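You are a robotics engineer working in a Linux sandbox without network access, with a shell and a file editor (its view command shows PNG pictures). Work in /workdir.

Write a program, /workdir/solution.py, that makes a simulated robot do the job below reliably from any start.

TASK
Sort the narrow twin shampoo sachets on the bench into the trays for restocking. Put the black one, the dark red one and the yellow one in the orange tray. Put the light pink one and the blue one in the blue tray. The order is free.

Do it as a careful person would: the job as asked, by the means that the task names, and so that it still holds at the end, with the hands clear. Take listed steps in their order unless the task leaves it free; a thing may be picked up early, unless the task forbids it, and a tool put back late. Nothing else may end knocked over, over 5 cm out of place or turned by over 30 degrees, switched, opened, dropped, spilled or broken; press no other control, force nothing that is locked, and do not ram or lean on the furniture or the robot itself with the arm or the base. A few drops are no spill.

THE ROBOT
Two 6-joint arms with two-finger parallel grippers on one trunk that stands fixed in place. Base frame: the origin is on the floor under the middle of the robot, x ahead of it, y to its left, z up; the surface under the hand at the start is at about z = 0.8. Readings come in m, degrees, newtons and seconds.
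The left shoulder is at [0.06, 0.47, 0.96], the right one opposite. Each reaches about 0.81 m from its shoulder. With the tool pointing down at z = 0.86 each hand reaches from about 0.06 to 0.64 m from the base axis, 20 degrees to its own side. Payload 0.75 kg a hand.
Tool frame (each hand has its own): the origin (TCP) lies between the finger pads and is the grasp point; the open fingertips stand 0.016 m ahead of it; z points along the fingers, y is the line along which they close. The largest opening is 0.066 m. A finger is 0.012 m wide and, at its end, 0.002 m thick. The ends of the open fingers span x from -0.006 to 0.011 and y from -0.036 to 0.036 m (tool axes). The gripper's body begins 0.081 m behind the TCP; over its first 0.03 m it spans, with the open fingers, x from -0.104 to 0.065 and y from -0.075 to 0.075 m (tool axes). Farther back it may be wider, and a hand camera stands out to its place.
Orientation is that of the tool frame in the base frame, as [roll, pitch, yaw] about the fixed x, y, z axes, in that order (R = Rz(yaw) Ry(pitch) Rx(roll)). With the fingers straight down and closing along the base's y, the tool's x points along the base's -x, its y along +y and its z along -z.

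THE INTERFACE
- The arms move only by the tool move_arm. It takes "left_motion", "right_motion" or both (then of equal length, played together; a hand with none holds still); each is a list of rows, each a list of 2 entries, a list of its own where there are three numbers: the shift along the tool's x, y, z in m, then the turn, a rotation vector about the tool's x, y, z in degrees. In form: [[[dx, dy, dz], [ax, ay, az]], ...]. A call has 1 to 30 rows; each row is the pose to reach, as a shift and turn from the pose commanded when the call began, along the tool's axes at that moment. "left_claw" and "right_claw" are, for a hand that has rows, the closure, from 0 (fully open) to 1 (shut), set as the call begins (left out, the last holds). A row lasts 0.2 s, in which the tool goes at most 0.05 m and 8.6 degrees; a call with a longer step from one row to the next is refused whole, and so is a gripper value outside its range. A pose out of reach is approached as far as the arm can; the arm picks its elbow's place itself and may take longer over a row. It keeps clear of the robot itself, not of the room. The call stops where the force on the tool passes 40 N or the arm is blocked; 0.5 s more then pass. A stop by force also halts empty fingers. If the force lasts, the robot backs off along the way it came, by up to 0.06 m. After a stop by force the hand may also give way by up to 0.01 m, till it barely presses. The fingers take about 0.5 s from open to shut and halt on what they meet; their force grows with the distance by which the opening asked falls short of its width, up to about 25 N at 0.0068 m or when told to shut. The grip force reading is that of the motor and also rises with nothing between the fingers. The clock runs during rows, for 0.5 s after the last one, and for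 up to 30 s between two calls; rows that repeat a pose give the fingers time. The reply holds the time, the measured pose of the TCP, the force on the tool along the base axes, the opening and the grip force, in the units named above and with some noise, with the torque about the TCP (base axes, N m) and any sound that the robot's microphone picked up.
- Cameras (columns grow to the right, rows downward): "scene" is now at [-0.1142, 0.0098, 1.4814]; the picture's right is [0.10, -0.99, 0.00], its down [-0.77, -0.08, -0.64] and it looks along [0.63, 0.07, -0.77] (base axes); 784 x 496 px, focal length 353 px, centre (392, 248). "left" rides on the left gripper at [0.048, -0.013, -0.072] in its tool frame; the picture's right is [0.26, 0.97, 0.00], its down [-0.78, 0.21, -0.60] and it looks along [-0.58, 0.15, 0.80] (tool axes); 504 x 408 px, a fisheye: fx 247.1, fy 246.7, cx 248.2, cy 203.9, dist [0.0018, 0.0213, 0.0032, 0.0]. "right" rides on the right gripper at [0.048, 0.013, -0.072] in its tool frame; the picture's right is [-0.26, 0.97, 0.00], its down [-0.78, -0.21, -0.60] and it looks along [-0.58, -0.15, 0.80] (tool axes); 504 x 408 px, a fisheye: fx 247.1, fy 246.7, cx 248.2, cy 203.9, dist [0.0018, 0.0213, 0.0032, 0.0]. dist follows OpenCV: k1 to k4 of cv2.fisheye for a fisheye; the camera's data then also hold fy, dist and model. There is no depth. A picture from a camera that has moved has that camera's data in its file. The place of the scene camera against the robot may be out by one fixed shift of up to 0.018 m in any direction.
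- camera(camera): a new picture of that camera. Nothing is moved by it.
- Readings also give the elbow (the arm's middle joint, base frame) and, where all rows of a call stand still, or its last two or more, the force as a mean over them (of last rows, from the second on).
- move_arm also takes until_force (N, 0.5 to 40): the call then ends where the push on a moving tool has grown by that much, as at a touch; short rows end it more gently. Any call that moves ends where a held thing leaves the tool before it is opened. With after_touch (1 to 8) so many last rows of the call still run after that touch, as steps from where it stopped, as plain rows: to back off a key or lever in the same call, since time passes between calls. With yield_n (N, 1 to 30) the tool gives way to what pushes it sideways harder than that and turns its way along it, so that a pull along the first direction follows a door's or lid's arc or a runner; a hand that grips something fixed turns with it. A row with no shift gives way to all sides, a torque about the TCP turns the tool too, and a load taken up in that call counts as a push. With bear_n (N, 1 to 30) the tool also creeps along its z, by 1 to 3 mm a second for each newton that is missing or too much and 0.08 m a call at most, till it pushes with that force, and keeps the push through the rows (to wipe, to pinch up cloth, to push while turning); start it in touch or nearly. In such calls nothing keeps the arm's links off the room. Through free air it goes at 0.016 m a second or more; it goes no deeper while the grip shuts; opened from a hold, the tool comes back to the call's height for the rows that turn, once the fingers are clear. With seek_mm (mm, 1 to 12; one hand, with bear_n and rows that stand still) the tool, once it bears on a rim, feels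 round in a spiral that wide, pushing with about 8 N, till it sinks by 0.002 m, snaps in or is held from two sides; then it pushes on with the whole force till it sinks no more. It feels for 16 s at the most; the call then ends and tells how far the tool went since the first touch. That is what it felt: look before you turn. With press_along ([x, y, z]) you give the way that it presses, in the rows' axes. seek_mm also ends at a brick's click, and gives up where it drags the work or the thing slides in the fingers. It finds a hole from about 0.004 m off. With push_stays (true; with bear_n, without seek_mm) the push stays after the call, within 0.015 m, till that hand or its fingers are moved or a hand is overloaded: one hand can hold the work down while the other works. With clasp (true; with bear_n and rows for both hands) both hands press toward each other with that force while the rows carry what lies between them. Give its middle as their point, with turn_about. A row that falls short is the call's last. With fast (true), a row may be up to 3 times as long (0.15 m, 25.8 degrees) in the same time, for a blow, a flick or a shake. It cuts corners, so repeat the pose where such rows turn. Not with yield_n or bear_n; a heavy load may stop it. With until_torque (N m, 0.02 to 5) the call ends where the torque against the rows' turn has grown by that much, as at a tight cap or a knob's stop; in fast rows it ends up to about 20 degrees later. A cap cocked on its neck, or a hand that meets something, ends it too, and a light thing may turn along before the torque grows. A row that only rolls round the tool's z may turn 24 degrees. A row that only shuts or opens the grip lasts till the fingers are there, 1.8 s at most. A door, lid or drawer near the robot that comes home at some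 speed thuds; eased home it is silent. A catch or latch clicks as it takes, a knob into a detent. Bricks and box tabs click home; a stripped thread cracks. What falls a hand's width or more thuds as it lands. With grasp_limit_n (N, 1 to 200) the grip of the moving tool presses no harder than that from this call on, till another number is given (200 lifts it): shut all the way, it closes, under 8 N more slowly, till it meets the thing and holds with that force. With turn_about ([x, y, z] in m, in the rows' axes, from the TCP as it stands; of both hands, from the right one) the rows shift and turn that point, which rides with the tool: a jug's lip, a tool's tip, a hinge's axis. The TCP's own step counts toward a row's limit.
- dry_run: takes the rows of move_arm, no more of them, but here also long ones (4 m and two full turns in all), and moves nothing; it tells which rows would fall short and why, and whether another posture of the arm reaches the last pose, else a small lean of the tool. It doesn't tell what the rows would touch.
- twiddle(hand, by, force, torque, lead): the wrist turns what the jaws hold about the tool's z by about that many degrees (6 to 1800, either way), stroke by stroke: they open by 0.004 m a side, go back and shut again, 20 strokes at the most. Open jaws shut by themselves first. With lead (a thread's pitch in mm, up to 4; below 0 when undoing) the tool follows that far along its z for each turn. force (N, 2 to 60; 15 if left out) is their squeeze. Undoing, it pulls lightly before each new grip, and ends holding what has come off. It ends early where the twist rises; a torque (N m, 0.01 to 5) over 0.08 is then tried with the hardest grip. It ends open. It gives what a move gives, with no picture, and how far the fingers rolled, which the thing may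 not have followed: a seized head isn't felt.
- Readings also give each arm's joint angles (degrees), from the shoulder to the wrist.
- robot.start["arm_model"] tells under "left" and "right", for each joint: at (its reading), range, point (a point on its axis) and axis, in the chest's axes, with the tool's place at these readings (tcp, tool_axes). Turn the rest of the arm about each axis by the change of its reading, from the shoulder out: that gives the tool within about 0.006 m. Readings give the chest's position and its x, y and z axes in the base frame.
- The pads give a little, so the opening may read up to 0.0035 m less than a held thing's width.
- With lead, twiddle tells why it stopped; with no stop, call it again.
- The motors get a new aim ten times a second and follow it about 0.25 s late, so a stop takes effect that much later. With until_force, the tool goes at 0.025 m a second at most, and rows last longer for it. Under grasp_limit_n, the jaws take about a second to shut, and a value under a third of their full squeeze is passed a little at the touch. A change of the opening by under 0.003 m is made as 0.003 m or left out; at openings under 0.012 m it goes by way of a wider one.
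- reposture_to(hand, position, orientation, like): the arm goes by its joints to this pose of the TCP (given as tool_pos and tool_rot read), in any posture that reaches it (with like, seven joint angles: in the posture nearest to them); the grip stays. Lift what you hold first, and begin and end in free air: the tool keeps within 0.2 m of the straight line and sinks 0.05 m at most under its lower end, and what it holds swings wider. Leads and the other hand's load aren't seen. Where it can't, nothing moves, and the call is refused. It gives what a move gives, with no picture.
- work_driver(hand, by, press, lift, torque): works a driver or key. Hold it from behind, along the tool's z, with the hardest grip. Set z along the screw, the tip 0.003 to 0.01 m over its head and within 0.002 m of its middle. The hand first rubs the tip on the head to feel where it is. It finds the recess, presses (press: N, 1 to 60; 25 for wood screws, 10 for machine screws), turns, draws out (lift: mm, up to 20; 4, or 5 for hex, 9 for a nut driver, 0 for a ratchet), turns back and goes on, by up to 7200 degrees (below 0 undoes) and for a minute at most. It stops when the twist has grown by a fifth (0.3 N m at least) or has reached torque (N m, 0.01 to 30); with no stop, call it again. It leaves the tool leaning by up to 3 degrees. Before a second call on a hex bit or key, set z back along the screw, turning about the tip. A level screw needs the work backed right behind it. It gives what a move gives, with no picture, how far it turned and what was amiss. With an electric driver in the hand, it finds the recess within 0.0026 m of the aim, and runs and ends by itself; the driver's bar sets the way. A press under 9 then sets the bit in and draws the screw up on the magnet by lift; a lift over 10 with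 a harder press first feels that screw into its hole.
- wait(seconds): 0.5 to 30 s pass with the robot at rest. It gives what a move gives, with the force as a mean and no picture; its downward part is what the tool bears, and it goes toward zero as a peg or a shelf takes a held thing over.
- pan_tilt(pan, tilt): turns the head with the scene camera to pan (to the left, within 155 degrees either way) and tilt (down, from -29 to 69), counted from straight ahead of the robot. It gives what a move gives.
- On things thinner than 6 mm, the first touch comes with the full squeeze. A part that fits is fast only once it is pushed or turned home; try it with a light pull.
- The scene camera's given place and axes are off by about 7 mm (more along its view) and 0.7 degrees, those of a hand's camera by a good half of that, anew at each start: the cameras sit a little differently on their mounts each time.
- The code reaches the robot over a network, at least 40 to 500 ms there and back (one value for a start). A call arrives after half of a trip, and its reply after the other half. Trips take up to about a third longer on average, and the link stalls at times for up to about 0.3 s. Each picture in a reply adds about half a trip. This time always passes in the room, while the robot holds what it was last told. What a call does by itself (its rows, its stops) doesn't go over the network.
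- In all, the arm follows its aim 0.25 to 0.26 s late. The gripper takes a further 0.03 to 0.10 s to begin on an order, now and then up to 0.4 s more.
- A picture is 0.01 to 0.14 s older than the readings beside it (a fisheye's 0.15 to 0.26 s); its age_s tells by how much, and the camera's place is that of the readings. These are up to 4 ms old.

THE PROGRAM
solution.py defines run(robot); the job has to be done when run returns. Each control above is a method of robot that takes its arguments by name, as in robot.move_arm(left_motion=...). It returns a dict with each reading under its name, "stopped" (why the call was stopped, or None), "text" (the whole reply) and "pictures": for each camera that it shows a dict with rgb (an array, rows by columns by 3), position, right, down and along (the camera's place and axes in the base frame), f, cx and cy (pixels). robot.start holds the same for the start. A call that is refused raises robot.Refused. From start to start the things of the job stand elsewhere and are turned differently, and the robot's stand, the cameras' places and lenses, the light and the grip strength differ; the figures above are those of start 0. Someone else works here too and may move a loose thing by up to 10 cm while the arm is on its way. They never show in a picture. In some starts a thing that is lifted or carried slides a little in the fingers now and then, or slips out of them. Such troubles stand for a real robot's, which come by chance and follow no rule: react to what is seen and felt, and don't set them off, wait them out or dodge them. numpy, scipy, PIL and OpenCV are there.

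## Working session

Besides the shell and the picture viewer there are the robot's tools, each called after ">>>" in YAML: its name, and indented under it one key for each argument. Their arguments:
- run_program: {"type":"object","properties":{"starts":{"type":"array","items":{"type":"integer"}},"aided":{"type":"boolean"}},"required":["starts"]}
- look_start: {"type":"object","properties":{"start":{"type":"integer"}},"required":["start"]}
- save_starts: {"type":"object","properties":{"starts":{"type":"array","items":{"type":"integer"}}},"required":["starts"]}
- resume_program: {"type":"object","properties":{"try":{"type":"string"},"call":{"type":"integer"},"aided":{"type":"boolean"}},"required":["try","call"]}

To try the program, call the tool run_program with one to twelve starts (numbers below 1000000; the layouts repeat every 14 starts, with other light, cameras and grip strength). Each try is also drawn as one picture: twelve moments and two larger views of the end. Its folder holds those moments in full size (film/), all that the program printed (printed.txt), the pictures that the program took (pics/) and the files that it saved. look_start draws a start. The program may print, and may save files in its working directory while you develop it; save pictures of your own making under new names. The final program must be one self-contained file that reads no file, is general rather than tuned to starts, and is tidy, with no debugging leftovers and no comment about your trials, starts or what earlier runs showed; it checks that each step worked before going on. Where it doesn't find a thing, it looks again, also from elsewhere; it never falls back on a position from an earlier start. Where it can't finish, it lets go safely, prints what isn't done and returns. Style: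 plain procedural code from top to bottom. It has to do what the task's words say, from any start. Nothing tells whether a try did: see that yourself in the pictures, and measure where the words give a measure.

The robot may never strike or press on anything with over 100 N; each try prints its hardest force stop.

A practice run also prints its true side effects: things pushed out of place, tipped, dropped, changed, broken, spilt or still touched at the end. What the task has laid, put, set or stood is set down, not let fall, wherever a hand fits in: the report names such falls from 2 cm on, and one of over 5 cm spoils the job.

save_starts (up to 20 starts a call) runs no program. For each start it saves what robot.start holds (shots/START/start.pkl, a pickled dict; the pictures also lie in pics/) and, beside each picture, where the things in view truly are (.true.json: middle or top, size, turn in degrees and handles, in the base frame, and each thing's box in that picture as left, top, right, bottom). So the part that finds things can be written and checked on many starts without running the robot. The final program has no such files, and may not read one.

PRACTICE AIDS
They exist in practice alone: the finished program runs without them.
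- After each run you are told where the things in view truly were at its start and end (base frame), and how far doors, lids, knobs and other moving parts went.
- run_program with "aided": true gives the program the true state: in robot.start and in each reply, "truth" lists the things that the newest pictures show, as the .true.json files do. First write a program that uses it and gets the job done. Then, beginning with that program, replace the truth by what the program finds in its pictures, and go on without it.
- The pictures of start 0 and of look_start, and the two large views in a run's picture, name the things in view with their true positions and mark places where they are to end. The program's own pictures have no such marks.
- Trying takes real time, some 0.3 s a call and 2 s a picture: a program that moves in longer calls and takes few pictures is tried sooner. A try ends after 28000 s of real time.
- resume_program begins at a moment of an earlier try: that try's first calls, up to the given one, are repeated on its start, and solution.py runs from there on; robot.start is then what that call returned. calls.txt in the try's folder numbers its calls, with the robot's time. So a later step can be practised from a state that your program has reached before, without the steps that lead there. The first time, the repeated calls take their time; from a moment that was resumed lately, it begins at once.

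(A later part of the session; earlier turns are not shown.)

```bash
cd /workdir; sed -n 1,420p solution.py
```

```text
"""Sorts the twin shampoo sachets on the bench into the orange and the blue tray.

The scene camera finds the sachets and the trays roughly. A hand then aims with its own camera,
pinches a sachet across its middle, lowers it into its tray and looks whether it lies there.
Lengths are in metres, angles in degrees. A "spot" is (x, y, direction of the long side).
"""

from itertools import product

import cv2
import numpy as np
from scipy.ndimage import map_coordinates
from scipy.optimize import least_squares
from scipy.spatial.transform import Rotation

GOALS = {"yellow": "orange tray", "dark red": "orange tray", "black": "orange tray",
         "blue": "blue tray", "light pink": "blue tray"}
TRAYS = ("orange tray", "blue tray")
HANDS = ("left", "right")
LOOK_ALIKE = {"dark red": "light pink", "light pink": "dark red"}
VIEWPOINTS = (0, 25, -25, "left", "right")  # pan angles of the head, then the hands' cameras
TRIES = 6

# The things: half lengths and half widths, and heights.
BENCH_Z = 0.80
SACHET = np.array([0.0675, 0.0235])
SACHET_Z = BENCH_Z + 0.008
TRAY_RIM = np.array([0.1025, 0.0725])
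TRAY_FLOOR = np.array([0.089, 0.059])
TRAY_CORNER = 0.013
RIM_Z = BENCH_Z + 0.06
FLOOR_Z = BENCH_Z + 0.005
LANE = 0.028  # from a tray's middle line to that of a sachet that lies along its wall

# The robot.
UPPER_ARM, FOREARM, WRIST_TO_TCP = 0.306, 0.300, 0.200
REACH, EASY_REACH = 0.586, 0.576
FINGERTIP = 0.016
FULL_OPENING = 0.066
RELEASE_OPENING = 0.034  # lets a doubled sachet go
CLEAR_OPENING = 0.052  # is wider than a flat one
FOLD_OPENING = 0.006  # doubles a flat one up
TOUCH_FORCE, GRIP_FORCE, NO_LIMIT = 4, 5, 200
CARRY_Z = BENCH_Z + 0.15


# ---------------------------------------------------------------- geometry

def wrap(angle, period=360):
    return (angle + period / 2) % period - period / 2


def turn(angle):
    """The plane rotation whose first column points along the angle."""
    c, s = np.cos(np.radians(angle)), np.sin(np.radians(angle))
    return np.array([[c, -s], [s, c]])


def bearing(vector):
    return np.degrees(np.arctan2(vector[1], vector[0]))


def leaning(lean):
    """The rotation that swings fingers that point down toward the level vector lean, by its length."""
    return Rotation.from_rotvec([lean[1], -lean[0], 0], degrees=True).as_matrix()


def tool_axes(yaw, lean=(0, 0)):
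    """Tool axes with x along yaw and the fingers down, then leant."""
    upright = np.diag([0.0, 0.0, -1.0])
    upright[:2, :2] = turn(yaw) * [1, -1]
    return leaning(lean) @ upright


def yaw_and_lean(axes):
    lean = turn(bearing(axes[:, 2]))[:, 0] * np.degrees(np.arccos(np.clip(-axes[2, 2], -1, 1)))
    return bearing(leaning(lean).T @ axes[:, 0]), lean


def gap(spot, other):
    return np.linalg.norm(spot[:2] - other[:2])


def skew(spot, other):
    return abs(wrap(spot[2] - other[2], 180))


def box_distance(points, spot, half, corner=0.0):
    """Signed distance of plane points from a rectangle with rounded corners."""
    over = np.abs((points - spot[:2]) @ turn(spot[2])) - (half - corner)
    return np.linalg.norm(np.maximum(over, 0), axis=-1) + np.minimum(over.max(-1), 0) - corner


def outline_points(spot, half, height):
    along = np.linspace(-1, 1, 25)
    sides = [np.column_stack([along, np.full(25, side)]) for side in (-1, 1)]
    loop = np.vstack(sides + [side[:, ::-1] for side in sides]) * half
    return np.column_stack([loop @ turn(spot[2]).T + spot[:2], np.full(len(loop), height)])


def rim_points(tray):
    return outline_points(tray, TRAY_RIM - 0.002, RIM_Z)


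def hand_clearance(position, axes, opening, points):
    """The least distance of the points from the hand, taken as tapered blocks along the tool's z."""
    jaw = opening / 2
    blocks = [  # z, least x, most x and half width in y: at the back, then at the front
        ((-0.040, -0.027, 0.031, jaw + 0.027), (0.016, -0.006, 0.010, jaw + 0.003)),
        ((-0.075, -0.029, 0.032, jaw + 0.029), (-0.040, -0.029, 0.032, jaw + 0.028)),
        ((-0.200, -0.035, 0.035, 0.076), (-0.075, -0.035, 0.035, 0.076)),
        ((-0.095, 0.030, 0.066, 0.026), (-0.068, 0.030, 0.062, 0.026)),
        ((-0.140, -0.118, -0.030, 0.023), (-0.097, -0.108, -0.030, 0.023))]
    x, y, z = ((points - position) @ axes).T
    least = np.inf
    for back, front in blocks:
        low, high, half = (np.interp(z, [back[0], front[0]], [back[i], front[i]]) for i in (1, 2, 3))
        over = np.array([np.maximum(low - x, x - high), np.abs(y) - half, np.maximum(back[0] - z, z - front[0])])
        least = min(least, (np.linalg.norm(np.maximum(over, 0), axis=0) + np.minimum(over.max(0), 0)).min())
    return least


# ---------------------------------------------------------------- the arms

def shoulder(state, hand):
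    start = state["robot"].start
    return np.add(start["chest position"], start["arm_model"][hand]["point"][1])


def true_tilt(state, hand, position):
    """The rotation from the hand as it is read to the hand as its camera has found it to hang."""
    return leaning(turn(bearing(position - shoulder(state, hand))) @ state["tilt"][hand])


def wrist_offset(state, hand, position, axes):
    """The way from the shoulder to the wrist, as the motors have it."""
    return position - WRIST_TO_TCP * true_tilt(state, hand, position).T @ axes[:, 2] - shoulder(state, hand)


def wrist_roll(state, hand, position, axes):
    """The angle of the last joint in this pose, or None where the arm doesn't get there with ease."""
    wrist = wrist_offset(state, hand, position, axes)
    span = np.linalg.norm(wrist)
    if not 0.2 < span < REACH + 0.001:
        return None
    rise = np.arcsin(wrist[2] / span) - np.arccos((FOREARM ** 2 + span ** 2 - UPPER_ARM ** 2) / (2 * FOREARM * span))
    forearm = np.append(turn(bearing(wrist))[:, 0] * np.cos(rise), np.sin(rise))
    if not -0.45 < forearm @ axes[:, 2] < 0.93:
        return None
    neutral = np.cross(np.cross(forearm, axes[:, 2]), axes[:, 2])
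    roll = bearing(neutral @ axes)
    return roll if abs(roll) < 160 else None


def least_lean(state, hand, position, reach=EASY_REACH, short=0.0):
    """The smallest outward lean with which the fingers reach the position, or point at it from so far short."""
    way = position - shoulder(state, hand)
    length, lever = np.linalg.norm(way), WRIST_TO_TCP + short
    spare = np.arccos(np.clip((length ** 2 + lever ** 2 - reach ** 2) / (2 * lever * length), -1, 1))
    lean = np.degrees(np.arccos(-way[2] / length) - spare) + state["tilt"][hand][0]
    return turn(bearing(way))[:, 0] * max(0.0, lean)


def within_reach(state, hand, position, axes, reach=REACH):
    """The position, drawn toward the shoulder as far as the arm's length demands."""
    wrist = wrist_offset(state, hand, position, axes)
    excess = np.hypot(*wrist[:2]) - np.sqrt(reach ** 2 - wrist[2] ** 2)
    return position - max(0.0, excess) * np.append(turn(bearing(wrist))[:, 0], 0)


def read_pose(state, hand):
    reading = state["reading"]
    return (np.array(reading[hand + "_tool_pos"]),
            Rotation.from_euler("xyz", reading[hand + "_tool_rot"], degrees=True).as_matrix())


def pose(state, hand):
    position, axes = read_pose(state, hand)
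    return position, true_tilt(state, hand, position) @ axes


def opening(state, hand):
    return state["reading"][hand + "_opening"]


def move(state, hand, position, axes, step=0.03):
    """Moves the hand along a line, by that step a row, turning it the way that its wrist allows."""
    begin, begin_axes = pose(state, hand)
    position = np.asarray(position, float)
    (yaw0, lean0), (yaw1, lean1) = yaw_and_lean(begin_axes), yaw_and_lean(axes)
    arm0 = bearing(wrist_offset(state, hand, begin, begin_axes))
    arm1 = bearing(wrist_offset(state, hand, position, axes))
    spin = wrap(yaw1 - arm1 - 180) - wrap(yaw0 - arm0 - 180) + wrap(arm1 - arm0)
    length, swing = np.linalg.norm(position - begin), np.linalg.norm(lean1 - lean0)
    count = int(max(length / step, np.hypot(spin, swing) / 6.5, (length + WRIST_TO_TCP * np.radians(swing)) / 0.04)) + 1
    way = []
    for part in np.arange(1, count + 1) / count:
        point = begin + part * (position - begin)
        point_axes = tool_axes(yaw0 + part * spin, lean0 + part * (lean1 - lean0))
        way.append((within_reach(state, hand, point, point_axes), true_tilt(state, hand, point).T @ point_axes))
    way.append(way[-1])
    origin, origin_axes = read_pose(state, hand)
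    while way:
        piece, way = way[:30], way[30:]
        rows = [[((point - origin) @ origin_axes).tolist(),
                 Rotation.from_matrix(origin_axes.T @ point_axes).as_rotvec(degrees=True).tolist()]
                for point, point_axes in piece]
        state["reading"] = state["robot"].move_arm(**{hand + "_motion": rows})
        if state["reading"]["stopped"]:
            return
        origin, origin_axes = piece[-1]


def arrive(state, hand, position, axes, step=0.03, within=0.008):
    """Moves the hand, and again where it was stopped or friction has left it short. Tells whether it got there."""
    for _ in range(3):
        move(state, hand, position, axes, step)
        if np.linalg.norm(pose(state, hand)[0] - within_reach(state, hand, position, axes)) < within:
            return True
    return False


def stand(state, hand, rows, **options):
    """Keeps the hand's aim for so many rows, while the options act."""
    state["reading"] = state["robot"].move_arm(**{hand + "_motion": [[[0, 0, 0], [0, 0, 0]]] * rows}, **options)


def line_up(state, hand, point, axes):
    """Brings the hand over the point, most exactly along the line on which the fingers close."""
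    for _ in range(5):
        position, now = pose(state, hand)
        along, across = (point - position[:2]) @ axes[:2, :2]
        if abs(along) < 0.006 and abs(across) < 0.002 and abs(now[:, 1] @ axes[:, 2]) < 0.02:
            return
        move(state, hand, [*point, position[2]], axes)


def feel_down(state, hand, expected):
    """Lets the hand sink till its fingertips bear lightly on something. Tells whether they do.

    A halt well above the expected height may be the joints' friction, so it has to last.
    """
    halts = 0
    for _ in range(10):
        before, axes = pose(state, hand)
        stand(state, hand, 5, bear_n=TOUCH_FORCE, press_along=(-axes[2]).tolist())
        height = pose(state, hand)[0][2]
        halts = halts + 1 if before[2] - height < 0.0015 else 0
        if halts > (height > expected + 0.004):
            return True
    return False


def lift(state, hand, height):
    position, axes = pose(state, hand)
    if position[2] < height - 0.01:
        arrive(state, hand, np.array([*position[:2], height]), axes)


def set_opening(state, hand, width):
    for _ in range(3):
        stand(state, hand, 1, grasp_limit_n=NO_LIMIT, **{hand + "_claw": 1 - width / FULL_OPENING})
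        if not state["reading"]["stopped"] and opening(state, hand) > width - 0.005:
            return


def pinch(state, hand):
    """Doubles the sachet up, easing the fingertips off the bench as far as they stick on it, and grips it gently."""
    ease = np.clip(state["reading"][hand + "_wrist_force"][2] / 2000, 0.003, 0.007)
    for rise in (ease, 0.003, 0.003):
        position, axes = pose(state, hand)
        move(state, hand, position + [0, 0, rise], axes)
        set_opening(state, hand, FOLD_OPENING)
        if opening(state, hand) < FOLD_OPENING + 0.005:
            break
    for _ in range(3):
        stand(state, hand, 2, grasp_limit_n=GRIP_FORCE, **{hand + "_claw": 1})
        if not state["reading"]["stopped"]:
            break


def holds(state, hand):
    return 0.0005 < opening(state, hand) < 0.02


def park(state, hand):
    """Takes the hand up and to its own side, out of the other arm's way and the scene camera's view."""
    place = shoulder(state, hand) + [0.16, 0, 0.17]
    if np.linalg.norm(pose(state, hand)[0] - place) > 0.05:
        lift(state, hand, CARRY_Z - 0.02)
        move(state, hand, place, tool_axes(180))


# ---------------------------------------------------------------- pictures

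def project(picture, points):
    x, y, z = np.moveaxis((points - picture["position"]) @ picture["axes"], -1, 0)
    if picture.get("model") == "fisheye":
        radius = np.hypot(x, y) + 1e-9
        angle = np.arctan2(radius, z)
        scale = angle * np.polyval([*picture["dist"][::-1], 1], angle ** 2) / radius
    else:
        scale = 1 / np.maximum(z, 1e-6)
    return np.stack([picture["cx"] + picture["f"] * scale * x,
                     picture["cy"] + picture.get("fy", picture["f"]) * scale * y], -1)


def take_picture(state, camera):
    """A new picture, with each pixel's redness, yellowness and lightness counted from those of the bench's wood."""
    picture = dict(state["robot"].camera(camera=camera)["pictures"][camera])
    picture["position"] = np.array(picture["position"], float)
    picture["axes"] = np.column_stack([picture["right"], picture["down"], picture["along"]])
    red, green, blue = np.moveaxis(np.log(cv2.GaussianBlur(np.float32(picture["rgb"]), (0, 0), 0.7) + 8), -1, 0)
    tones = np.dstack([red - green, green - blue, (red + green + blue) / 3])
    sample = tones[::3, ::3].reshape(-1, 3)
    sample = sample[sample[:, 2] > 3.9]
    wood = state["wood"].get(camera, np.array([0.28, 0.44, 4.65]))
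    for radius in (0.14, 0.10, 0.08, 0.06):
        alike = sample[np.abs(sample[:, :2] - wood[:2]).max(1) < radius]
        if len(alike) > 600:
            wood = np.median(alike, axis=0)
    state["wood"][camera] = wood
    picture["tones"] = np.float32(tones - wood)
    picture["open"] = np.ones(tones.shape[:2], np.uint8)
    picture["laden"] = camera in HANDS and holds(state, camera)
    return picture


def measure_mount(state, hand, picture):
    """Finds from the open fingertips in the picture how far the camera sits off its given place on the hand."""
    position, axes = read_pose(state, hand)
    jaw = opening(state, hand) / 2
    _, patches = cv2.connectedComponents(np.uint8(picture["tones"][..., 2] < -0.62), connectivity=4)
    tips, seen = [], []
    for side in (-1, 1):
        tip = np.array([0.008, side * (jaw + 0.001), 0.017])
        local = np.array([tip, tip + [0.001, -side * 0.0007, 0.001], [0.002, side * (jaw + 0.004), 0]])
        expected, beyond, pad = project(picture, position + local @ axes.T)
        column, row = np.round(pad).astype(int)
        around = patches[row - 8:row + 9, column - 8:column + 9]
        if not around.any():
            return
        pixels = np.argwhere(patches == np.bincount(around[around > 0]).argmax())[:, ::-1]
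        pixels = pixels[np.linalg.norm(pixels - expected, axis=1) < 50]
        if not len(pixels):
            return
        outward = pixels @ (beyond - expected) / np.linalg.norm(beyond - expected)
        tips.append(tip)
        seen.append(pixels[outward > outward.max() - 1.5].mean(0))
    fit = least_squares(lambda shift: (project(picture, position + (tips + shift) @ axes.T) - seen).ravel(),
                        np.zeros(3), x_scale=0.001)
    if np.abs(fit.fun).max() < 2 and np.abs(fit.x).max() < 0.014:
        state["mount"][hand].append(fit.x)


def hand_picture(state, hand):
    """A picture from the hand, with the camera's place corrected and the fingers masked."""
    picture = take_picture(state, hand)
    if opening(state, hand) > FULL_OPENING - 0.002:
        measure_mount(state, hand, picture)
    position, read_axes = read_pose(state, hand)
    axes = pose(state, hand)[1]
    mount = np.median(state["mount"][hand], axis=0) if state["mount"][hand] else 0
    picture["position"] = position + axes @ ((picture["position"] - position) @ read_axes - mount)
    picture["axes"] = axes @ read_axes.T @ picture["axes"]
    jaw = opening(state, hand) / 2
    sections = np.linspace([0.017, -0.006, 0.009, 0.003], [-0.05, -0.031, 0.033, 0.031], 12)
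    for side in (-1, 1):
        outline = np.array([[x, side * (jaw + thick), z] for z, least_x, most_x, width in sections
                            for x in (least_x, most_x) for thick in (0, width)])
        pixels = np.int32(project(picture, position + outline @ axes.T))
        pixels = np.vstack([pixels, pixels + [0, len(picture["open"])]])
        cv2.fillConvexPoly(picture["open"], cv2.convexHull(pixels), 0)
    rows, columns = np.indices(picture["open"].shape)
    picture["open"][np.hypot(columns - picture["cx"], rows - picture["cy"]) > picture["f"] * 1.05] = 0
    picture["open"] = cv2.erode(picture["open"], np.ones((7, 7), np.uint8))
    return picture


def colour_masks(tones, blur):
    """Sorts pixels by colour. Pink and dark red are told apart by their surroundings, blur pixels wide."""
    red, yellow, light = np.moveaxis(tones, -1, 0)
    reddish = (red - yellow > 0.33) & (red > -0.12) & (yellow < -0.2) & (yellow > -0.62 - 0.3 * red)
    pinkish = cv2.GaussianBlur(np.float32(reddish * (light - red + 0.3)), (0, 0), blur) > 0
    purple = (red > -0.2) & (yellow < -0.62 - 0.3 * red)
    deep_blue = (red < -0.48) & (yellow < 0.52 * red - 0.31)
    blue = (red < -0.35) & (yellow < -0.28) & (light > -0.9) & ~deep_blue
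    grey = (red + yellow < -0.33) & (red > -0.42) & (red < 0) & (yellow < -0.15) & ~(reddish | blue)
    black = (grey & (light < -0.3)) | ((light < -0.85) & (red < 0.05) & ~deep_blue & ~blue)
    return {"yellow": (yellow > 0.33) & (red > -0.33) & (red < 0.17) & (light > -0.7),
            "light pink": reddish & pinkish, "dark red": reddish & ~pinkish, "blue": blue, "black": black,
            "orange tray": (red > 0.24) & (yellow > -0.08), "blue tray": deep_blue, "pale": grey & ~black,
            "back": grey, "purple": purple,
            "wood": ((np.abs(red) < 0.17) & (np.abs(yellow) < 0.25) & (red + yellow > -0.27) & (light > -0.85)
                     & (np.abs(red - 0.6 * yellow) < 0.16))}


def top_view(picture, middle, half, step, height):
    """The picture laid on a level grid at that height: a mask for each colour, and the grid's points."""
    xs, ys = (np.arange(m - h, m + h, step) for m, h in zip(middle[:2], np.broadcast_to(half, 2)))
    points = np.dstack(np.meshgrid(xs, ys, indexing="ij"))
    pixels = np.float32(project(picture, np.dstack([points, np.full(points.shape[:2], height)])))
    seen = cv2.remap(picture["open"], pixels, None, cv2.INTER_NEAREST) > 0
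    tones = cv2.remap(picture["tones"], pixels, None, cv2.INTER_LINEAR)
    view = {name: mask & seen for name, mask in colour_masks(tones, 0.015 / step).items()}
    view.update(seen=seen, light=tones[..., 2], points=points, step=step, eye=picture["position"],
                laden=picture["laden"])
    return view


def grown(view, mask, width):
    """The mask widened by the width, or narrowed where that is below zero."""
    size = 2 * max(1, round(abs(width) / view["step"])) + 1
    disc = cv2.getStructuringElement(cv2.MORPH_ELLIPSE, (size, size))
    return (cv2.dilate if width > 0 else cv2.erode)(np.uint8(mask), disc) > 0


def distance_from(view, mask):
    return cv2.distanceTransform(np.uint8(~mask), cv2.DIST_L2, 5) * view["step"]
```

```bash
cd /workdir; sed -n 420,740p solution.py
```

```text
def border_on_wood(view, mask):
    """The points at which the mask borders on bare wood, midway through the blurred seam between the two."""
    to_mask, to_wood = distance_from(view, mask), distance_from(view, grown(view, view["wood"], -0.002))
    body = to_mask < to_wood - 0.002
    return view["points"][body & ~grown(view, body, -view["step"]) & (to_mask + to_wood < 0.022)]


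def best_box(view, value, half, handicap=0.0):
    """The spot of the rectangle with the highest values inside it and the lowest round it, and its score."""
    reach = np.linalg.norm(half) + 0.012
    line = np.arange(-round(reach / view["step"]), round(reach / view["step"]) + 1) * view["step"]
    grid = np.dstack(np.meshgrid(line, line, indexing="ij"))
    best, best_score = None, -np.inf
    for angle in range(0, 180, 6):
        distance = box_distance(grid, np.array([0, 0, angle]), half)
        inside, round_it = distance < 0, (distance > 0.002) & (distance < 0.012)
        kernel = np.float32(inside / inside.sum() - 0.7 * round_it / round_it.sum())
        scores = cv2.filter2D(np.float32(value), -1, kernel, borderType=cv2.BORDER_CONSTANT) - handicap
        cell = np.unravel_index(scores.argmax(), scores.shape)
        if scores[cell] > best_score:
            best, best_score = np.append(view["points"][cell], angle), scores[cell]
    return best, best_score


def share(mask, region):
    return (mask & region).sum() / max(1, region.sum())


def wood_grain(picture, middle):
    """A view of the bench, with the fine pattern of its bare wood."""
    view = top_view(picture, middle, 0.16, 0.0015, BENCH_Z)
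    bare = np.float32(grown(view, view["wood"], -0.004))
    fine, coarse = (cv2.GaussianBlur(view["light"] * bare, (0, 0), blur) / (cv2.GaussianBlur(bare, (0, 0), blur) + 1e-3)
                    for blur in (1.2, 6))
    view["grain"] = bare * (fine - coarse)
    return view


def measure_tilt(state, hand, high_picture, low_picture):
    """Finds how the hand really hangs, from how the wood's grain spreads between two pictures on its way down."""
    position = pose(state, hand)[0]
    middle = 0.7 * position + 0.3 * low_picture["position"]
    high, low = wood_grain(high_picture, middle), wood_grain(low_picture, middle)
    bare = low["grain"][::2, ::2] != 0
    if bare.sum() < 500 or high["eye"][2] - low["eye"][2] < 0.04:
        return
    grain, points = low["grain"][::2, ::2][bare], low["points"][::2, ::2][bare]
    rays = np.column_stack([points, np.full(len(points), BENCH_Z)]) - low["eye"]

    def grain_from_high(errors):  # the hand's lean, its height in mm, and its unread turn between the pictures
        tilted = rays @ leaning(errors[:2]).T
        hits = low["eye"] + tilted * (BENCH_Z - low["eye"][2] - errors[2] / 1000) / tilted[:, 2:]
        back = (hits - high["eye"]) @ leaning(errors[:2]) @ Rotation.from_rotvec(errors[3:], degrees=True).as_matrix()
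        places = high["eye"][:2] + back[:, :2] * (BENCH_Z - high["eye"][2]) / back[:, 2:]
        return map_coordinates(high["grain"], ((places - high["points"][0, 0]) / high["step"]).T, order=1)

    def likeness(errors):
        other = grain_from_high(errors)
        return other @ grain / (np.linalg.norm(other) * np.linalg.norm(grain[other != 0]) + 1e-9)

    errors = max((np.array([*guess, 0, 0, 0], float) for guess in product(range(-8, 9), range(-8, 9), (-6, 0, 6))),
                 key=likeness)
    stiffness = 1 / np.array([5, 5, 10, 0.5, 0.5, 0.5]) ** 2
    for _ in range(8):
        other = grain_from_high(errors)
        slopes = np.array([grain_from_high(errors + step) - grain_from_high(errors - step)
                           for step in 0.05 * np.eye(6)]) / 0.1
        weighted = slopes * (other != 0) / (4 * grain.var() + 16 * (grain - other) ** 2)
        errors += np.linalg.solve(weighted @ slopes.T + np.diag(stiffness),
                                  weighted @ (grain - other) - stiffness * errors)
    if likeness(errors) > 0.7:
        state["tilt"][hand] += errors[:2] @ turn(bearing(position - shoulder(state, hand)))


# ---------------------------------------------------------------- finding the things

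def tray_distance(view, points, tray):
    """Signed distance of points of a view at the rim's height from the outline that the tray has in it."""
    normals = turn(np.arange(0, 360, 5))[:, 0].T
    scale = (view["eye"][2] - RIM_Z) / (view["eye"][2] - BENCH_Z)
    rim, floor = (np.abs(normals) @ (half - TRAY_CORNER) + TRAY_CORNER for half in (TRAY_RIM, TRAY_FLOOR))
    normals = normals @ turn(tray[2]).T
    foot = scale * floor + (1 - scale) * normals @ (view["eye"][:2] - tray[:2])
    return ((points - tray[:2]) @ normals.T - np.maximum(rim, foot)).max(-1)


def fit_tray(view, name, start, expected):
    """Fits the tray's outline to a view at the rim's height, from a rough spot. Gives (misfit, spot), or None."""
    border = border_on_wood(view, view[name])
    near = border[np.abs(tray_distance(view, border, start)) < 0.05]
    if len(near) * view["step"] < 0.1:
        return None
    fit = np.append(start, 0.0)  # the spot, and how far blur has widened the outline
    for scale in (0.01, 0.003):
        fit = least_squares(lambda q: np.concatenate([tray_distance(view, near, q) - q[3],
                                                      np.tile(0.1 * (q[:2] - expected[:2]), 16), np.full(9, q[3])]),
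                            fit, loss="cauchy", f_scale=scale, x_scale=[0.001, 0.001, 1, 0.001]).x
    distance = tray_distance(view, view["points"][::2, ::2], fit) - fit[3]
    own, wood = view[name][::2, ::2], view["wood"][::2, ::2] & (not view["laden"])  # a held sachet mirrors the wood
    inside, outside = distance < -0.006, (distance > 0.008) & (distance < 0.04)
    right, wrong = (own & inside).sum(), 0.3 * (wood & inside).sum() + (own & outside).sum()
    if abs(fit[3]) > 0.012 or right * (2 * view["step"]) ** 2 < 0.002 or wrong > 0.12 * right:
        return None
    misfit = np.minimum(np.abs(tray_distance(view, border, fit) - fit[3]), 0.008).sum()
    return misfit + 5 * gap(fit, expected) + 0.003 * skew(fit, expected), fit[:3]


def find_tray(view, name, expected=None):
    """The spot of the tray in a view at the rim's height, or None. What the view hides of it is as expected."""
    handicap = 0 if expected is None else 0.3 * np.linalg.norm(view["points"] - expected[:2], axis=-1)
    rough, _ = best_box(view, 1.0 * view[name] - 0.5 * view["wood"], TRAY_RIM, handicap)
    starts = [rough, rough + [0, 0, 90]] + ([] if expected is None else [expected])
    fits = [fit_tray(view, name, start, start if expected is None else expected) for start in starts]
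    fits = [fit for fit in fits if fit is not None]
    return min(fits, key=lambda fit: fit[0])[1] if fits else None


def fit_sachet(view, body, spot):
    """Refines a rough spot so that an outline follows the border of the sachet's body, which may lie folded."""
    border = border_on_wood(view, grown(view, grown(view, body, 0.003), -0.003))
    border = border[box_distance(border, spot, SACHET) < 0.012]
    fits = [least_squares(lambda q: np.concatenate([box_distance(border, q[:3], q[3:]), 2 * (q[3:] - size),
                                                    0.3 * (q[:2] - spot[:2])]),
                          np.append(spot, size), loss="soft_l1", f_scale=0.002, x_scale=[0.001, 0.001, 1, 0.001, 0.001])
            for size in (SACHET, SACHET * [1, 0.5])]
    return fits[int(fits[1].cost < 0.7 * fits[0].cost)].x[:3]


def find_sachet(view, looks, allowed, expected=None):
    """The spot of a sachet with one of these looks in the allowed part of a view at its height, or None."""
    coloured = np.any([view[look] for look in looks], axis=0)
    solid = coloured | (view["pale"] & grown(view, grown(view, coloured, 0.015), -0.015))
    coloured &= ~grown(view, grown(view, solid, -0.036), 0.04)  # too wide for a sachet
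    own = coloured & allowed
    ground = view["wood"] | view["orange tray"] | view["blue tray"]
    handicap = 0 if expected is None else np.minimum(np.linalg.norm(view["points"] - expected[:2], axis=-1), 0.12)
    for _ in range(4):
        body = own | (view["pale"] & grown(view, own, 0.02))
        spot, score = best_box(view, 0.3 * own + 0.7 * body - 0.5 * view["wood"], SACHET, handicap)
        if score < 0.45:
            return None
        distance = box_distance(view["points"], spot, SACHET)
        inside, round_it = distance < 0, (distance > 0.005) & (distance < 0.02) & view["seen"]
        if (share(own, inside) > 0.15 and share(view["purple"], inside) < 0.1
                and share(ground, round_it) > 0.4 and share(coloured, round_it) < 0.25):
            return fit_sachet(view, body, spot)
        own &= distance > 0.02
    return None


def bench_top(view):
    """The part of a view that the bench's top takes up."""
    _, patches, sizes, _ = cv2.connectedComponentsWithStats(np.uint8(grown(view, view["wood"], -0.02)))
    top = np.zeros(patches.shape, np.uint8)
    if len(sizes) > 1:
        largest = np.uint8(patches == 1 + sizes[1:, cv2.CC_STAT_AREA].argmax())
        cv2.fillConvexPoly(top, cv2.convexHull(cv2.findNonZero(largest)), 1)
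    return grown(view, top, 0.02)


def behind_tray(view, tray, margin):
    """The part of a view at the sachets' height that the tray covers."""
    scale = (view["eye"][2] - RIM_Z) / (view["eye"][2] - SACHET_Z)
    return tray_distance(view, view["eye"][:2] + scale * (view["points"] - view["eye"][:2]), tray) < margin


def overview(state, viewpoint):
    """A picture of the bench with the arms out of the way."""
    for hand in HANDS:
        park(state, hand)
    if viewpoint in HANDS:
        arrive(state, viewpoint, shoulder(state, viewpoint) * [1, 0.35, 1] + [0.33, 0, 0.12], tool_axes(180))
        return hand_picture(state, viewpoint)
    state["reading"] = state["robot"].pan_tilt(pan=viewpoint, tilt=48)
    return take_picture(state, "scene")


def searches(state, on_bench, covered):
    """What to look for, the surest first: (colour, the looks that it may have, where it may lie)."""
    done, bare = state["done"], on_bench & ~state.get("clutter", np.False_)
    moved = [colour for colour in GOALS if colour in state["handled"] and not done.get(colour)]
    looks = {colour: [colour] + [name for name in done if name == LOOK_ALIKE.get(colour)] for colour in GOALS}
    return ([(colour, looks[colour], on_bench) for colour in GOALS if colour not in state["handled"]]
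            + [(colour, looks[colour], bare) for colour in moved]
            + [(colour, [colour], bare) for colour in done if done[colour]]
            + [(colour, [colour, "back"], bare) for colour in moved]
            + [(colour, [colour], ~on_bench & ~covered[GOALS[colour]]) for colour in moved])


def survey(state, viewpoint):
    """Looks over the bench for the trays, and for the sachets that lie outside their own."""
    picture = overview(state, viewpoint)
    middle, half = (0.48, 0.0), (0.42, 0.75)
    view = top_view(picture, middle, half, 0.003, RIM_Z)
    for name in TRAYS:
        tray = find_tray(view, name, state["trays"].get(name))
        if tray is not None:
            state["trays"][name] = tray
    view = state["view"] = top_view(picture, middle, half, 0.0025, SACHET_Z)
    spans = [np.linalg.norm(view["points"] - shoulder(state, hand)[:2], axis=-1) for hand in HANDS]
    near = bench_top(view) & (np.minimum(*spans) < 0.82)
    covered = {name: behind_tray(view, tray, 0.006) for name, tray in state["trays"].items()}
    on_bench = ~np.any([np.zeros_like(near), *covered.values()], axis=0)
    found, taken = {}, np.zeros_like(near)
    for spot in state["tried in vain"]:
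        taken |= box_distance(view["points"], spot, SACHET) < 0.01
    for colour, looks, where in searches(state, on_bench, covered):
        if colour not in found:
            spot = find_sachet(view, looks, near & where & ~taken, state["sachets"].get(colour))
            if spot is not None:
                found[colour], state["looks"][colour] = spot, looks
                taken |= box_distance(view["points"], spot, SACHET) < 0.005
    state["sachets"] = found
    if "clutter" not in state:
        other_things = on_bench & ~view["wood"] & ~taken
        state["clutter"] = grown(view, grown(view, other_things, -0.008), 0.028)


def sight_sachet(state, hand, colour, expected):
    """The sachet's spot as the hand's camera sees it now, or None."""
    state["picture"] = hand_picture(state, hand)
    view = top_view(state["picture"], expected, 0.2, 0.001, SACHET_Z)
    return find_sachet(view, state["looks"][colour], view["seen"], expected)


def sight_tray(state, hand, name, expected):
    """The tray's spot as the hand's camera sees it now, or None."""
    state["picture"] = hand_picture(state, hand)
    return find_tray(top_view(state["picture"], expected, 0.26, 0.002, RIM_Z), name, expected)


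def area_in_tray(picture, tray, looks):
    """How much with one of these looks lies in the tray, counted in sachets."""
    view = top_view(picture, tray, 0.14, 0.002, FLOOR_Z + 0.01)
    inside = box_distance(view["points"], tray, TRAY_FLOOR) < 0.005
    coloured = grown(view, grown(view, np.any([view[look] for look in looks], axis=0), -0.002), 0.002)
    return (coloured & inside).sum() * view["step"] ** 2 / (4 * SACHET.prod())


# ---------------------------------------------------------------- planning

def bias(state):
    """How far the hands' cameras see things from where the surveys have them."""
    return np.append(np.median(state["offsets"] or [[0, 0]], axis=0), 0)


def note_offset(state, seen, surveyed):
    """Learns the bias from a thing seen both ways, unless it has been moved in between."""
    if gap(seen, surveyed) < 0.055:
        state["offsets"].append(seen[:2] - surveyed[:2])


def count_in(state, name):
    return sum(GOALS[colour] == name for colour in state["done"])


def tip_depth(axes, width):
    """How far below the TCP the lowest corner of the fingertips lies."""
    return -FINGERTIP * axes[2, 2] + 0.007 * abs(axes[2, 0]) + (width / 2 + 0.002) * abs(axes[2, 1])


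def plan_grasp(state, hand, colour, spot):
    """The easiest way for the hand to straddle the sachet, as (cost, position, axes), or None."""
    shift, far_off = bias(state), np.zeros((1, 3))
    rims = np.vstack([far_off] + [rim_points(tray + shift) for tray in state["trays"].values()])
    others = np.vstack([far_off] + [outline_points(other + shift, SACHET * size, SACHET_Z) for size in (1, 0.5)
                                    for name, other in state["sachets"].items() if name != colour])
    now = yaw_and_lean(pose(state, hand)[1])[0]
    plans = []
    for flip, pitch, slide in product((0, 180), range(-40, 41, 10), (0, -0.015, 0.015, -0.03, 0.03)):
        yaw = spot[2] + flip
        along = turn(yaw)[:, 0]
        axes = tool_axes(yaw, pitch * along)
        position = np.append(spot[:2] + slide * along, BENCH_Z + tip_depth(axes, FULL_OPENING))
        roll = wrist_roll(state, hand, position + [0, 0, 0.03], axes)
        if roll is None:
            continue
        room = min(hand_clearance(position + [0, 0, rise], axes, FULL_OPENING, rims) for rise in (0, 0.03))
        span = np.linalg.norm(wrist_offset(state, hand, position, axes))
        if room > 0:
            crowding = max(0, 0.008 - hand_clearance(position, axes, FULL_OPENING, others))
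            cost = (abs(pitch) + 1000 * abs(slide) + 0.02 * abs(roll) + 0.04 * abs(wrap(yaw - now))
                    + 2000 * max(0, 0.015 - room) + 4000 * crowding + 500 * max(0, span - 0.57))
            plans.append((cost, position, axes))
    return min(plans, key=lambda plan: plan[0], default=None)


def plan_release(state, hand, name, tray, overhang=0.0):
    """Where the hand best lets go in the tray, as (cost, position, axes), or None.

    The first sachet goes along the nearer wall and later ones along the other, since a pile of three slithers.
    The held one's middle lies by the overhang along the tool's x.
    """
    rim = rim_points(tray)
    lengthwise, side = turn(tray[2]).T
    count = count_in(state, name)
    toward_first = shoulder(state, state["first hand"][name] if count else hand)[:2] - tray[:2]
    side = side * np.copysign(1, side @ toward_first) * (-1 if count else 1)
    floor = FLOOR_Z + 0.010 + 0.005 * count
    best = None
    for across, along, askew, flip, extra_lean in product(
            np.arange(LANE, -0.021, -0.004), (0, -0.008, 0.008, -0.016, 0.016), (0, -10, 10), (0, 180), (0, 6, 12)):
        yaw = tray[2] + askew + flip
        point = tray[:2] + along * lengthwise + across * side - overhang * turn(yaw)[:, 0]
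        slack = (TRAY_FLOOR - np.abs([along, across]) - np.abs(turn(askew)) @ SACHET).min()
        cost = (np.interp(across, [-0.02, 0.02, LANE], [40, 4, 0]) + 100 * abs(along) + 0.4 * abs(askew)
                + 1500 * max(0, 0.003 - slack))
        if best is not None and cost > best[0]:
            continue
        lean = least_lean(state, hand, np.append(point, floor + 0.02), REACH, 0.012) + extra_lean * side
        axes = tool_axes(yaw, lean)
        cost += np.interp(np.linalg.norm(lean), [0, 36, 90], [0, 3.6, 200])
        for rise in (0, 0.005, 0.01, 0.015, 0.02, 0.03):
            position = np.append(point - 0.012 * axes[:2, 2], floor + rise + tip_depth(axes, RELEASE_OPENING))
            reached = within_reach(state, hand, position, axes)
            roll = wrist_roll(state, hand, reached, axes)
            if roll is None or np.linalg.norm(reached - position) > 0.006:
                break
            room = min(hand_clearance(position + [0, 0, up], axes, width, rim)
```

```bash
cd /workdir; sed -n 740,1030p solution.py; cat dev/chk.py; cat dev/final.py
```

```text
            room = min(hand_clearance(position + [0, 0, up], axes, width, rim)
                       for up, width in ((0, RELEASE_OPENING), (0.02, CLEAR_OPENING)))
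            total = (cost + 600 * (position[2] - floor - FINGERTIP) + 2000 * max(0, position[2] - RIM_Z)
                     + 0.03 * abs(roll) + 1500 * max(0, 0.007 - room))
            if room > -0.003 and (best is None or total < best[0]):
                best = (total, position, axes)
            if room > 0.007:
                break
    return best


def plan_approach(state, hand, name):
    """The release as far as the surveys tell. A tray that seems just out of reach may stand a little nearer."""
    tray = state["trays"][name] + bias(state)
    inward = np.append(turn(bearing(shoulder(state, hand) - tray))[:, 0], 0)
    for doubt in (0, 0.03, 0.06):
        plan = plan_release(state, hand, name, tray + doubt * inward)
        if plan is not None:
            return plan[0] + 3000 * doubt, *plan[1:]
    return None


def plan_handover(state, giver, taker):
    """A free spot on the bench at which one hand can lay a sachet down for the other, or None."""
    view = state["view"]
    free = distance_from(view, ~grown(view, view["wood"], 0.003))
    options = []
    for x, y in product(np.arange(0.3, 0.45, 0.03), np.arange(-0.15, 0.16, 0.03)):
        room = free.flat[np.linalg.norm(view["points"] - [x, y], axis=-1).argmin()]
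        spans = [np.hypot(*([x, y] - shoulder(state, hand)[:2])) for hand in (giver, taker)]
        if room > 0.08 and spans[0] < 0.62 and spans[1] < 0.56:
            options.append((min(room, 0.11) - 0.3 * max(spans[0] - 0.05, spans[1]), x, y))
    if not options:
        return None
    _, x, y = max(options)
    return np.array([x, y, bearing([x, y] - shoulder(state, giver)[:2])])


def plan_job(state, colour, releases):
    """The best way to move the sachet on, as (cost, hand, spot for a handover or None), or None."""
    grasps = {hand: plan_grasp(state, hand, colour, state["sachets"][colour] + bias(state)) for hand in HANDS}
    options = []
    for giver, taker in product(HANDS, HANDS):
        release = releases.get((taker, GOALS[colour]))
        if grasps[giver] is None or release is None:
            continue
        cost = grasps[giver][0] + release[0]
        if giver == taker:
            options.append((cost, giver, None))
        elif (spot := plan_handover(state, giver, taker)) is not None:
            options.append((cost + 50, giver, spot))
    return min(options, key=lambda option: option[0], default=None)


# ---------------------------------------------------------------- the steps of the job

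def aim_at_sachet(state, hand, colour, spot, distance):
    """Hovers that far from the sachet and looks, till it is seen where it was expected. Gives its spot, or None."""
    for _ in range(4):
        plan = plan_grasp(state, hand, colour, spot)
        if plan is None:
            return None
        _, position, axes = plan
        now, now_axes = pose(state, hand)
        aside = np.cross(now - position, axes[:, 2])
        if np.linalg.norm(aside) > 0.05 or now_axes[:, 0] @ axes[:, 0] < 0.9:
            lift(state, hand, CARRY_Z - 0.03)
            arrive(state, hand, position - 0.12 * axes[:, 2] + 0.015 * axes[:, 0], axes)
        if np.linalg.norm(pose(state, hand)[0] - (position - distance * axes[:, 2] + 0.015 * axes[:, 0])) > 0.008:
            arrive(state, hand, position - distance * axes[:, 2] + 0.015 * axes[:, 0], axes)
        expected, spot = spot, sight_sachet(state, hand, colour, spot)
        if spot is None or (gap(spot, expected) < 0.02 and skew(spot, expected) < 10):
            return spot
    return None


def pick(state, hand, colour):
    """Pinches the sachet and lifts it. Tells whether the hand has got it."""
    rough = state["sachets"][colour]
    spot = aim_at_sachet(state, hand, colour, rough + bias(state), 0.12)
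    if spot is None:
        return False
    high_picture = state["picture"]
    spot = aim_at_sachet(state, hand, colour, spot, 0.04)
    if spot is None:
        return False
    note_offset(state, spot, rough)
    measure_tilt(state, hand, high_picture, state["picture"])

    for _ in range(3):
        spot = aim_at_sachet(state, hand, colour, spot, 0.03)
        plan = None if spot is None else plan_grasp(state, hand, colour, spot)
        if plan is None:
            return False
        _, position, axes = plan
        line_up(state, hand, position[:2], axes)
        move(state, hand, position + [0, 0, 0.01], axes, 0.01)
        touched = feel_down(state, hand, position[2])
        seen = sight_sachet(state, hand, colour, spot)  # a leaning hand sees too little of it from here
        spot = spot if seen is None else seen
        along, across = (spot[:2] - pose(state, hand)[0][:2]) @ turn(yaw_and_lean(axes)[0])
        if touched and abs(along) < 0.04 and abs(across) < 0.008:
            state["handled"].add(colour)
            state["done"].pop(colour, None)
            state["origin"], state["overhang"] = spot, along
            pinch(state, hand)
            if holds(state, hand):
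                lift(state, hand, CARRY_Z)
                return holds(state, hand)
            set_opening(state, hand, FULL_OPENING)
        lift(state, hand, position[2] + 0.045)
    return False


def lay_on_bench(state, hand, spot):
    """Sets the held sachet down at a free spot and lets go."""
    position = np.append(spot[:2], BENCH_Z + 0.03)
    options = [tool_axes(spot[2] + flip, least_lean(state, hand, position + [0, 0, 0.03])) for flip in (0, 180)]
    axes = min(options, key=lambda option: abs(wrist_roll(state, hand, position, option) or 180))
    position[2] = BENCH_Z + 0.005 + tip_depth(axes, FULL_OPENING)
    lift(state, hand, CARRY_Z)
    arrive(state, hand, np.append(position[:2], CARRY_Z), axes)
    arrive(state, hand, position + [0, 0, 0.03], axes)
    arrive(state, hand, position, axes, 0.008, 0.004)
    set_opening(state, hand, FULL_OPENING)


def look_at_tray(state, hand, name, expected, yaw):
    """Hovers with the tray's near end in the camera's view, if need be from several sides. Gives its spot, or None."""
    lift(state, hand, RIM_Z + 0.05)
    for aside in (0, 0.04, -0.04):
        aim = np.append(expected[:2] + turn(yaw) @ [0.06, aside], RIM_Z)
        lean = max(least_lean(state, hand, aim, short=0.11),
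                   least_lean(state, hand, np.append(expected[:2], RIM_Z), REACH), key=np.linalg.norm)
        axes = tool_axes(yaw, lean)
        position = aim - 0.11 * axes[:, 2]
        position[2] = max(position[2], CARRY_Z)
        arrive(state, hand, within_reach(state, hand, position, axes, EASY_REACH), axes)
        tray = sight_tray(state, hand, name, expected)
        if tray is not None:
            return tray
    return None


def hover_over(state, hand, name, tray, position, axes):
    """Lines the hand up high over a pose in the tray and looks again. Gives the pose's position, put right, or None."""
    above = np.append(position[:2], RIM_Z + 0.06)
    yaw, lean = yaw_and_lean(axes)
    above_axes = tool_axes(yaw, lean + least_lean(state, hand, above) - least_lean(state, hand, position, REACH))
    arrive(state, hand, above, above_axes)
    close = sight_tray(state, hand, name, tray)  # from here only its long sides show
    sideways = turn(tray[2])[:, 1]
    drift = 0.0 if close is None or skew(close, tray) > 15 else (close - tray)[:2] @ sideways
    if abs(drift) > 0.015:
        return None
    position = position + np.append(drift * sideways, 0)
    line_up(state, hand, position[:2], above_axes)
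    return position


def place(state, hand, name):
    """Carries the held sachet into the tray and lets go there. Tells whether it did."""
    tray = state["trays"][name] + bias(state)
    plan = plan_approach(state, hand, name)
    for _ in range(5):
        if plan is None or not holds(state, hand):
            return False
        expected, tray = tray, look_at_tray(state, hand, name, tray, yaw_and_lean(plan[2])[0])
        if tray is None or not holds(state, hand):
            return False
        note_offset(state, tray, state["trays"][name])
        plan = plan_release(state, hand, name, tray, state["overhang"])
        if plan is None or gap(tray, expected) > 0.03 or skew(tray, expected) > 10:
            continue
        axes = plan[2]
        position = hover_over(state, hand, name, tray, plan[1], axes)
        if position is None:
            continue

        above, above_axes = pose(state, hand)
        move(state, hand, position + [0, 0, 0.03], axes, 0.01)
        arrive(state, hand, position, axes, 0.008, 0.004)
        miss = pose(state, hand)[0] - position
        if np.linalg.norm(miss) < 0.015 and holds(state, hand):
            set_opening(state, hand, RELEASE_OPENING)
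            stand(state, hand, 2)
            move(state, hand, position + [0, 0, 0.02], axes, 0.01)
            off_wall = np.append(0.3 * (tray[:2] - position[:2]), 0)
            arrive(state, hand, position + off_wall + [0, 0, 0.024], axes, 0.01, 0.005)
            set_opening(state, hand, CLEAR_OPENING)
            arrive(state, hand, above + off_wall, above_axes)
            return True
        arrive(state, hand, above, above_axes)
    return False


def shows_in_tray(state, hand, name, looks):
    """Looks with the empty hand whether a sachet with one of these looks lies in the tray."""
    plan = plan_approach(state, hand, name)
    if plan is None:
        return False
    set_opening(state, hand, FULL_OPENING)
    tray = look_at_tray(state, hand, name, state["trays"][name] + bias(state), yaw_and_lean(plan[2])[0])
    if tray is None:
        return False
    return area_in_tray(state["picture"], tray, looks) > 0.2


def deliver(state, hand, colour):
    """Takes the held sachet to its tray, and notes whether it was let go and is seen there."""
    name = GOALS[colour]
    let_go = place(state, hand, name)
    if holds(state, hand):
        return
    seen = shows_in_tray(state, hand, name, [colour, "back"] if let_go else [colour])
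    if let_go or seen:
        state["done"][colour] = seen
        state["first hand"].setdefault(name, hand)


def empty_hand(state, hand):
    """Lays back what the hand still holds, and opens it."""
    if holds(state, hand):
        lay_on_bench(state, hand, state["origin"])
    if opening(state, hand) < FULL_OPENING - 0.002:
        set_opening(state, hand, FULL_OPENING)


def next_job(state):
    """Looks, if need be from several places, for a sachet that can be moved on: (colour, hand, handover), or None.

    Easy ones come first, and one that has to lie on top of others comes last.
    Spots at which a hand got nothing are only tried again when nothing else is found.
    """
    for viewpoint in VIEWPOINTS:
        survey(state, viewpoint)
        releases = {(hand, name): plan_approach(state, hand, name) for hand in HANDS for name in state["trays"]
                    if name in map(GOALS.get, state["sachets"])}
        jobs = []
        for colour in state["sachets"]:
            tries, on_top = state["tries"][colour], count_in(state, GOALS[colour]) > 1
            job = plan_job(state, colour, releases) if tries < TRIES else None
            if job is not None:
                jobs.append((job[0] + 20 * tries + 200 * on_top, colour, *job[1:]))
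        if jobs:
            return min(jobs, key=lambda job: job[0])[1:]
        if not state["sachets"] and all(state["done"].get(colour) for colour in GOALS):
            return None
    if not state["tried in vain"]:
        return None
    state["tried in vain"].clear()
    return next_job(state)


def sort_sachets(state):
    while (job := next_job(state)) is not None:
        colour, hand, handover = job
        state["tries"][colour] += 1
        try:
            if not pick(state, hand, colour):
                state["tried in vain"].append(state["sachets"][colour])
            elif handover is None:
                deliver(state, hand, colour)
            else:
                lay_on_bench(state, hand, handover + bias(state))
        except state["robot"].Refused as refusal:
            print(f"A call for the {colour} sachet was refused: {refusal}")
        empty_hand(state, hand)


def run(robot):
    state = {"robot": robot, "reading": robot.start,
             "wood": {},  # the bench's colour in each camera
             "tilt": {hand: np.zeros(2) for hand in HANDS}, "mount": {hand: [] for hand in HANDS}, "offsets": [],
             "trays": {}, "sachets": {}, "looks": {},  # as last surveyed
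             "tries": dict.fromkeys(GOALS, 0), "handled": set(), "tried in vain": [],
             "done": {},  # for each sachet that has gone into its tray, whether it was seen there
             "first hand": {}}  # the hand that laid the first sachet in each tray
    try:
        for hand in HANDS:
            hand_picture(state, hand)
        sort_sachets(state)
        for hand in HANDS:
            park(state, hand)
    except robot.Refused as refusal:
        print(f"Stopped, since a call was refused: {refusal}")
    for colour, name in GOALS.items():
        if colour not in state["done"] or colour in state["sachets"]:
            print(f"Not done: the {colour} sachet isn't seen in the {name}.")
        elif not state["done"][colour]:
            print(f"The {colour} sachet was laid in the {name} and is nowhere else, but it shows poorly there.")
import numpy as np
# blue, blue tray (x,y,yaw), dark red, orange tray, pink, black, yellow
E={42:[(.557,-.051,.809),(.579,-.046,3),(.564,.183,.809),(.605,.175,97),(.583,-.01,.809),(.624,.169,.814),(.637,.181,.809)],
43:[(.515,-.073,.809),(.482,-.081,-85),(.64,.172,.808),(.606,.166,-73),(.453,-.073,.81),(.634,.17,.813),(.58,.176,.809)],
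44:[(.653,-.166,.809),(.661,-.132,171),(.613,.113,.809),(.604,.111,90),(.651,-.115,.809),(.62,.113,.815),(.564,.125,.81)],
45:[(.512,-.05,.808),(.53,-.037,-170),(.655,.171,.809),(.655,.173,15),(.53,-.017,.811),(.675,.154,.812),(.632,.209,.811)],
46:[(.691,-.212,.809),(.656,-.197,48),(.605,.034,.817),(.583,.044,-161),(.639,-.203,.809),(.563,.021,.813),(.589,.049,.809)],
47:[(.581,-.078,.811),(.585,-.083,21),(.632,.126,.815),(.625,.149,-150),(.595,-.111,.808),(.602,.164,.809),(.64,.136,.822)],
48:[(.642,-.064,.811),(.66,-.076,15),(.614,.085,.809),(.618,.123,176),(.643,-.097,.809),(.61,.108,.822),(.605,.144,.809)],
49:[(.609,-.314,.809),(.596,-.349,-7),(.572,-.079,.808),(.561,-.107,165),(.597,-.356,.809),(.556,-.13,.808),(.569,-.092,.817)],
50:[(.612,-.203,.809),(.627,-.177,-177),(.575,.078,.809),(.588,.059,-82),(.633,-.149,.809),(.621,.043,.81),(.611,.053,.815)],
51:[(.645,-.186,.809),(.664,-.17,90),(.561,.067,.815),(.527,.079,-90),(.682,-.171,.81),(.553,.06,.809),(.501,.101,.81)],
52:[(.595,-.046,.811),(.585,-.07,-13),(.656,.153,.814),(.635,.184,-116),(.571,-.087,.809),(.654,.172,.814),(.615,.187,.81)],
53:[(.639,-.073,.809),(.615,-.065,-96),(.575,.192,.808),(.571,.157,-7),(.591,-.062,.811),(.575,.134,.813),(.567,.118,.809)]}
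for s,(b,B,r,O,p,k,y) in E.items():
    out=[]
    for n,q,T in(('blue',b,B),('pink',p,B),('red',r,O),('black',k,O),('yellow',y,O)):
        a=np.radians(T[2]); d=np.subtract(q[:2],T[:2]); u,v=d@[np.cos(a),np.sin(a)],d@[-np.sin(a),np.cos(a)]
        out.append(f'{n} {1000*u:+.0f},{1000*v:+.0f},z{1000*(q[2]-.8):.0f}'+('' if abs(u)<.089 and abs(v)<.059 and q[2]<.84 else ' OUT'))
    print(s,' | '.join(out))
"""main.py without its debug prints -> ../solution.py"""
import re,ast
keep=('A call for','Stopped, since','Not done','was laid in')
lines=[l for l in open('main.py').read().split('\n') if not (l.strip().startswith('print(') and not any(k in l for k in keep))]
s='\n'.join(lines); tree=ast.parse(s)
open('../solution.py','w').write(s)
print(len(lines),'lines; longest',max(map(len,lines)))
names=[n.id for n in ast.walk(tree) if isinstance(n,ast.Name) and isinstance(n.ctx,ast.Load)]
top=[n.name for n in tree.body if isinstance(n,ast.FunctionDef)]+[t.id for n in tree.body if isinstance(n,ast.Assign) for x in n.targets for t in ast.walk(x) if isinstance(t,ast.Name)]
print('unused top',[t for t in top if t not in names])
for f in tree.body:
    if isinstance(f,ast.FunctionDef):
        loads={n.id for n in ast.walk(f) if isinstance(n,ast.Name) and isinstance(n.ctx,ast.Load)}
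        st={n.id for n in ast.walk(f) if isinstance(n,ast.Name) and isinstance(n.ctx,ast.Store)}|{a.arg for a in f.args.args}
        if st-loads-{'_'}: print('unused in',f.name,st-loads-{'_'})
```

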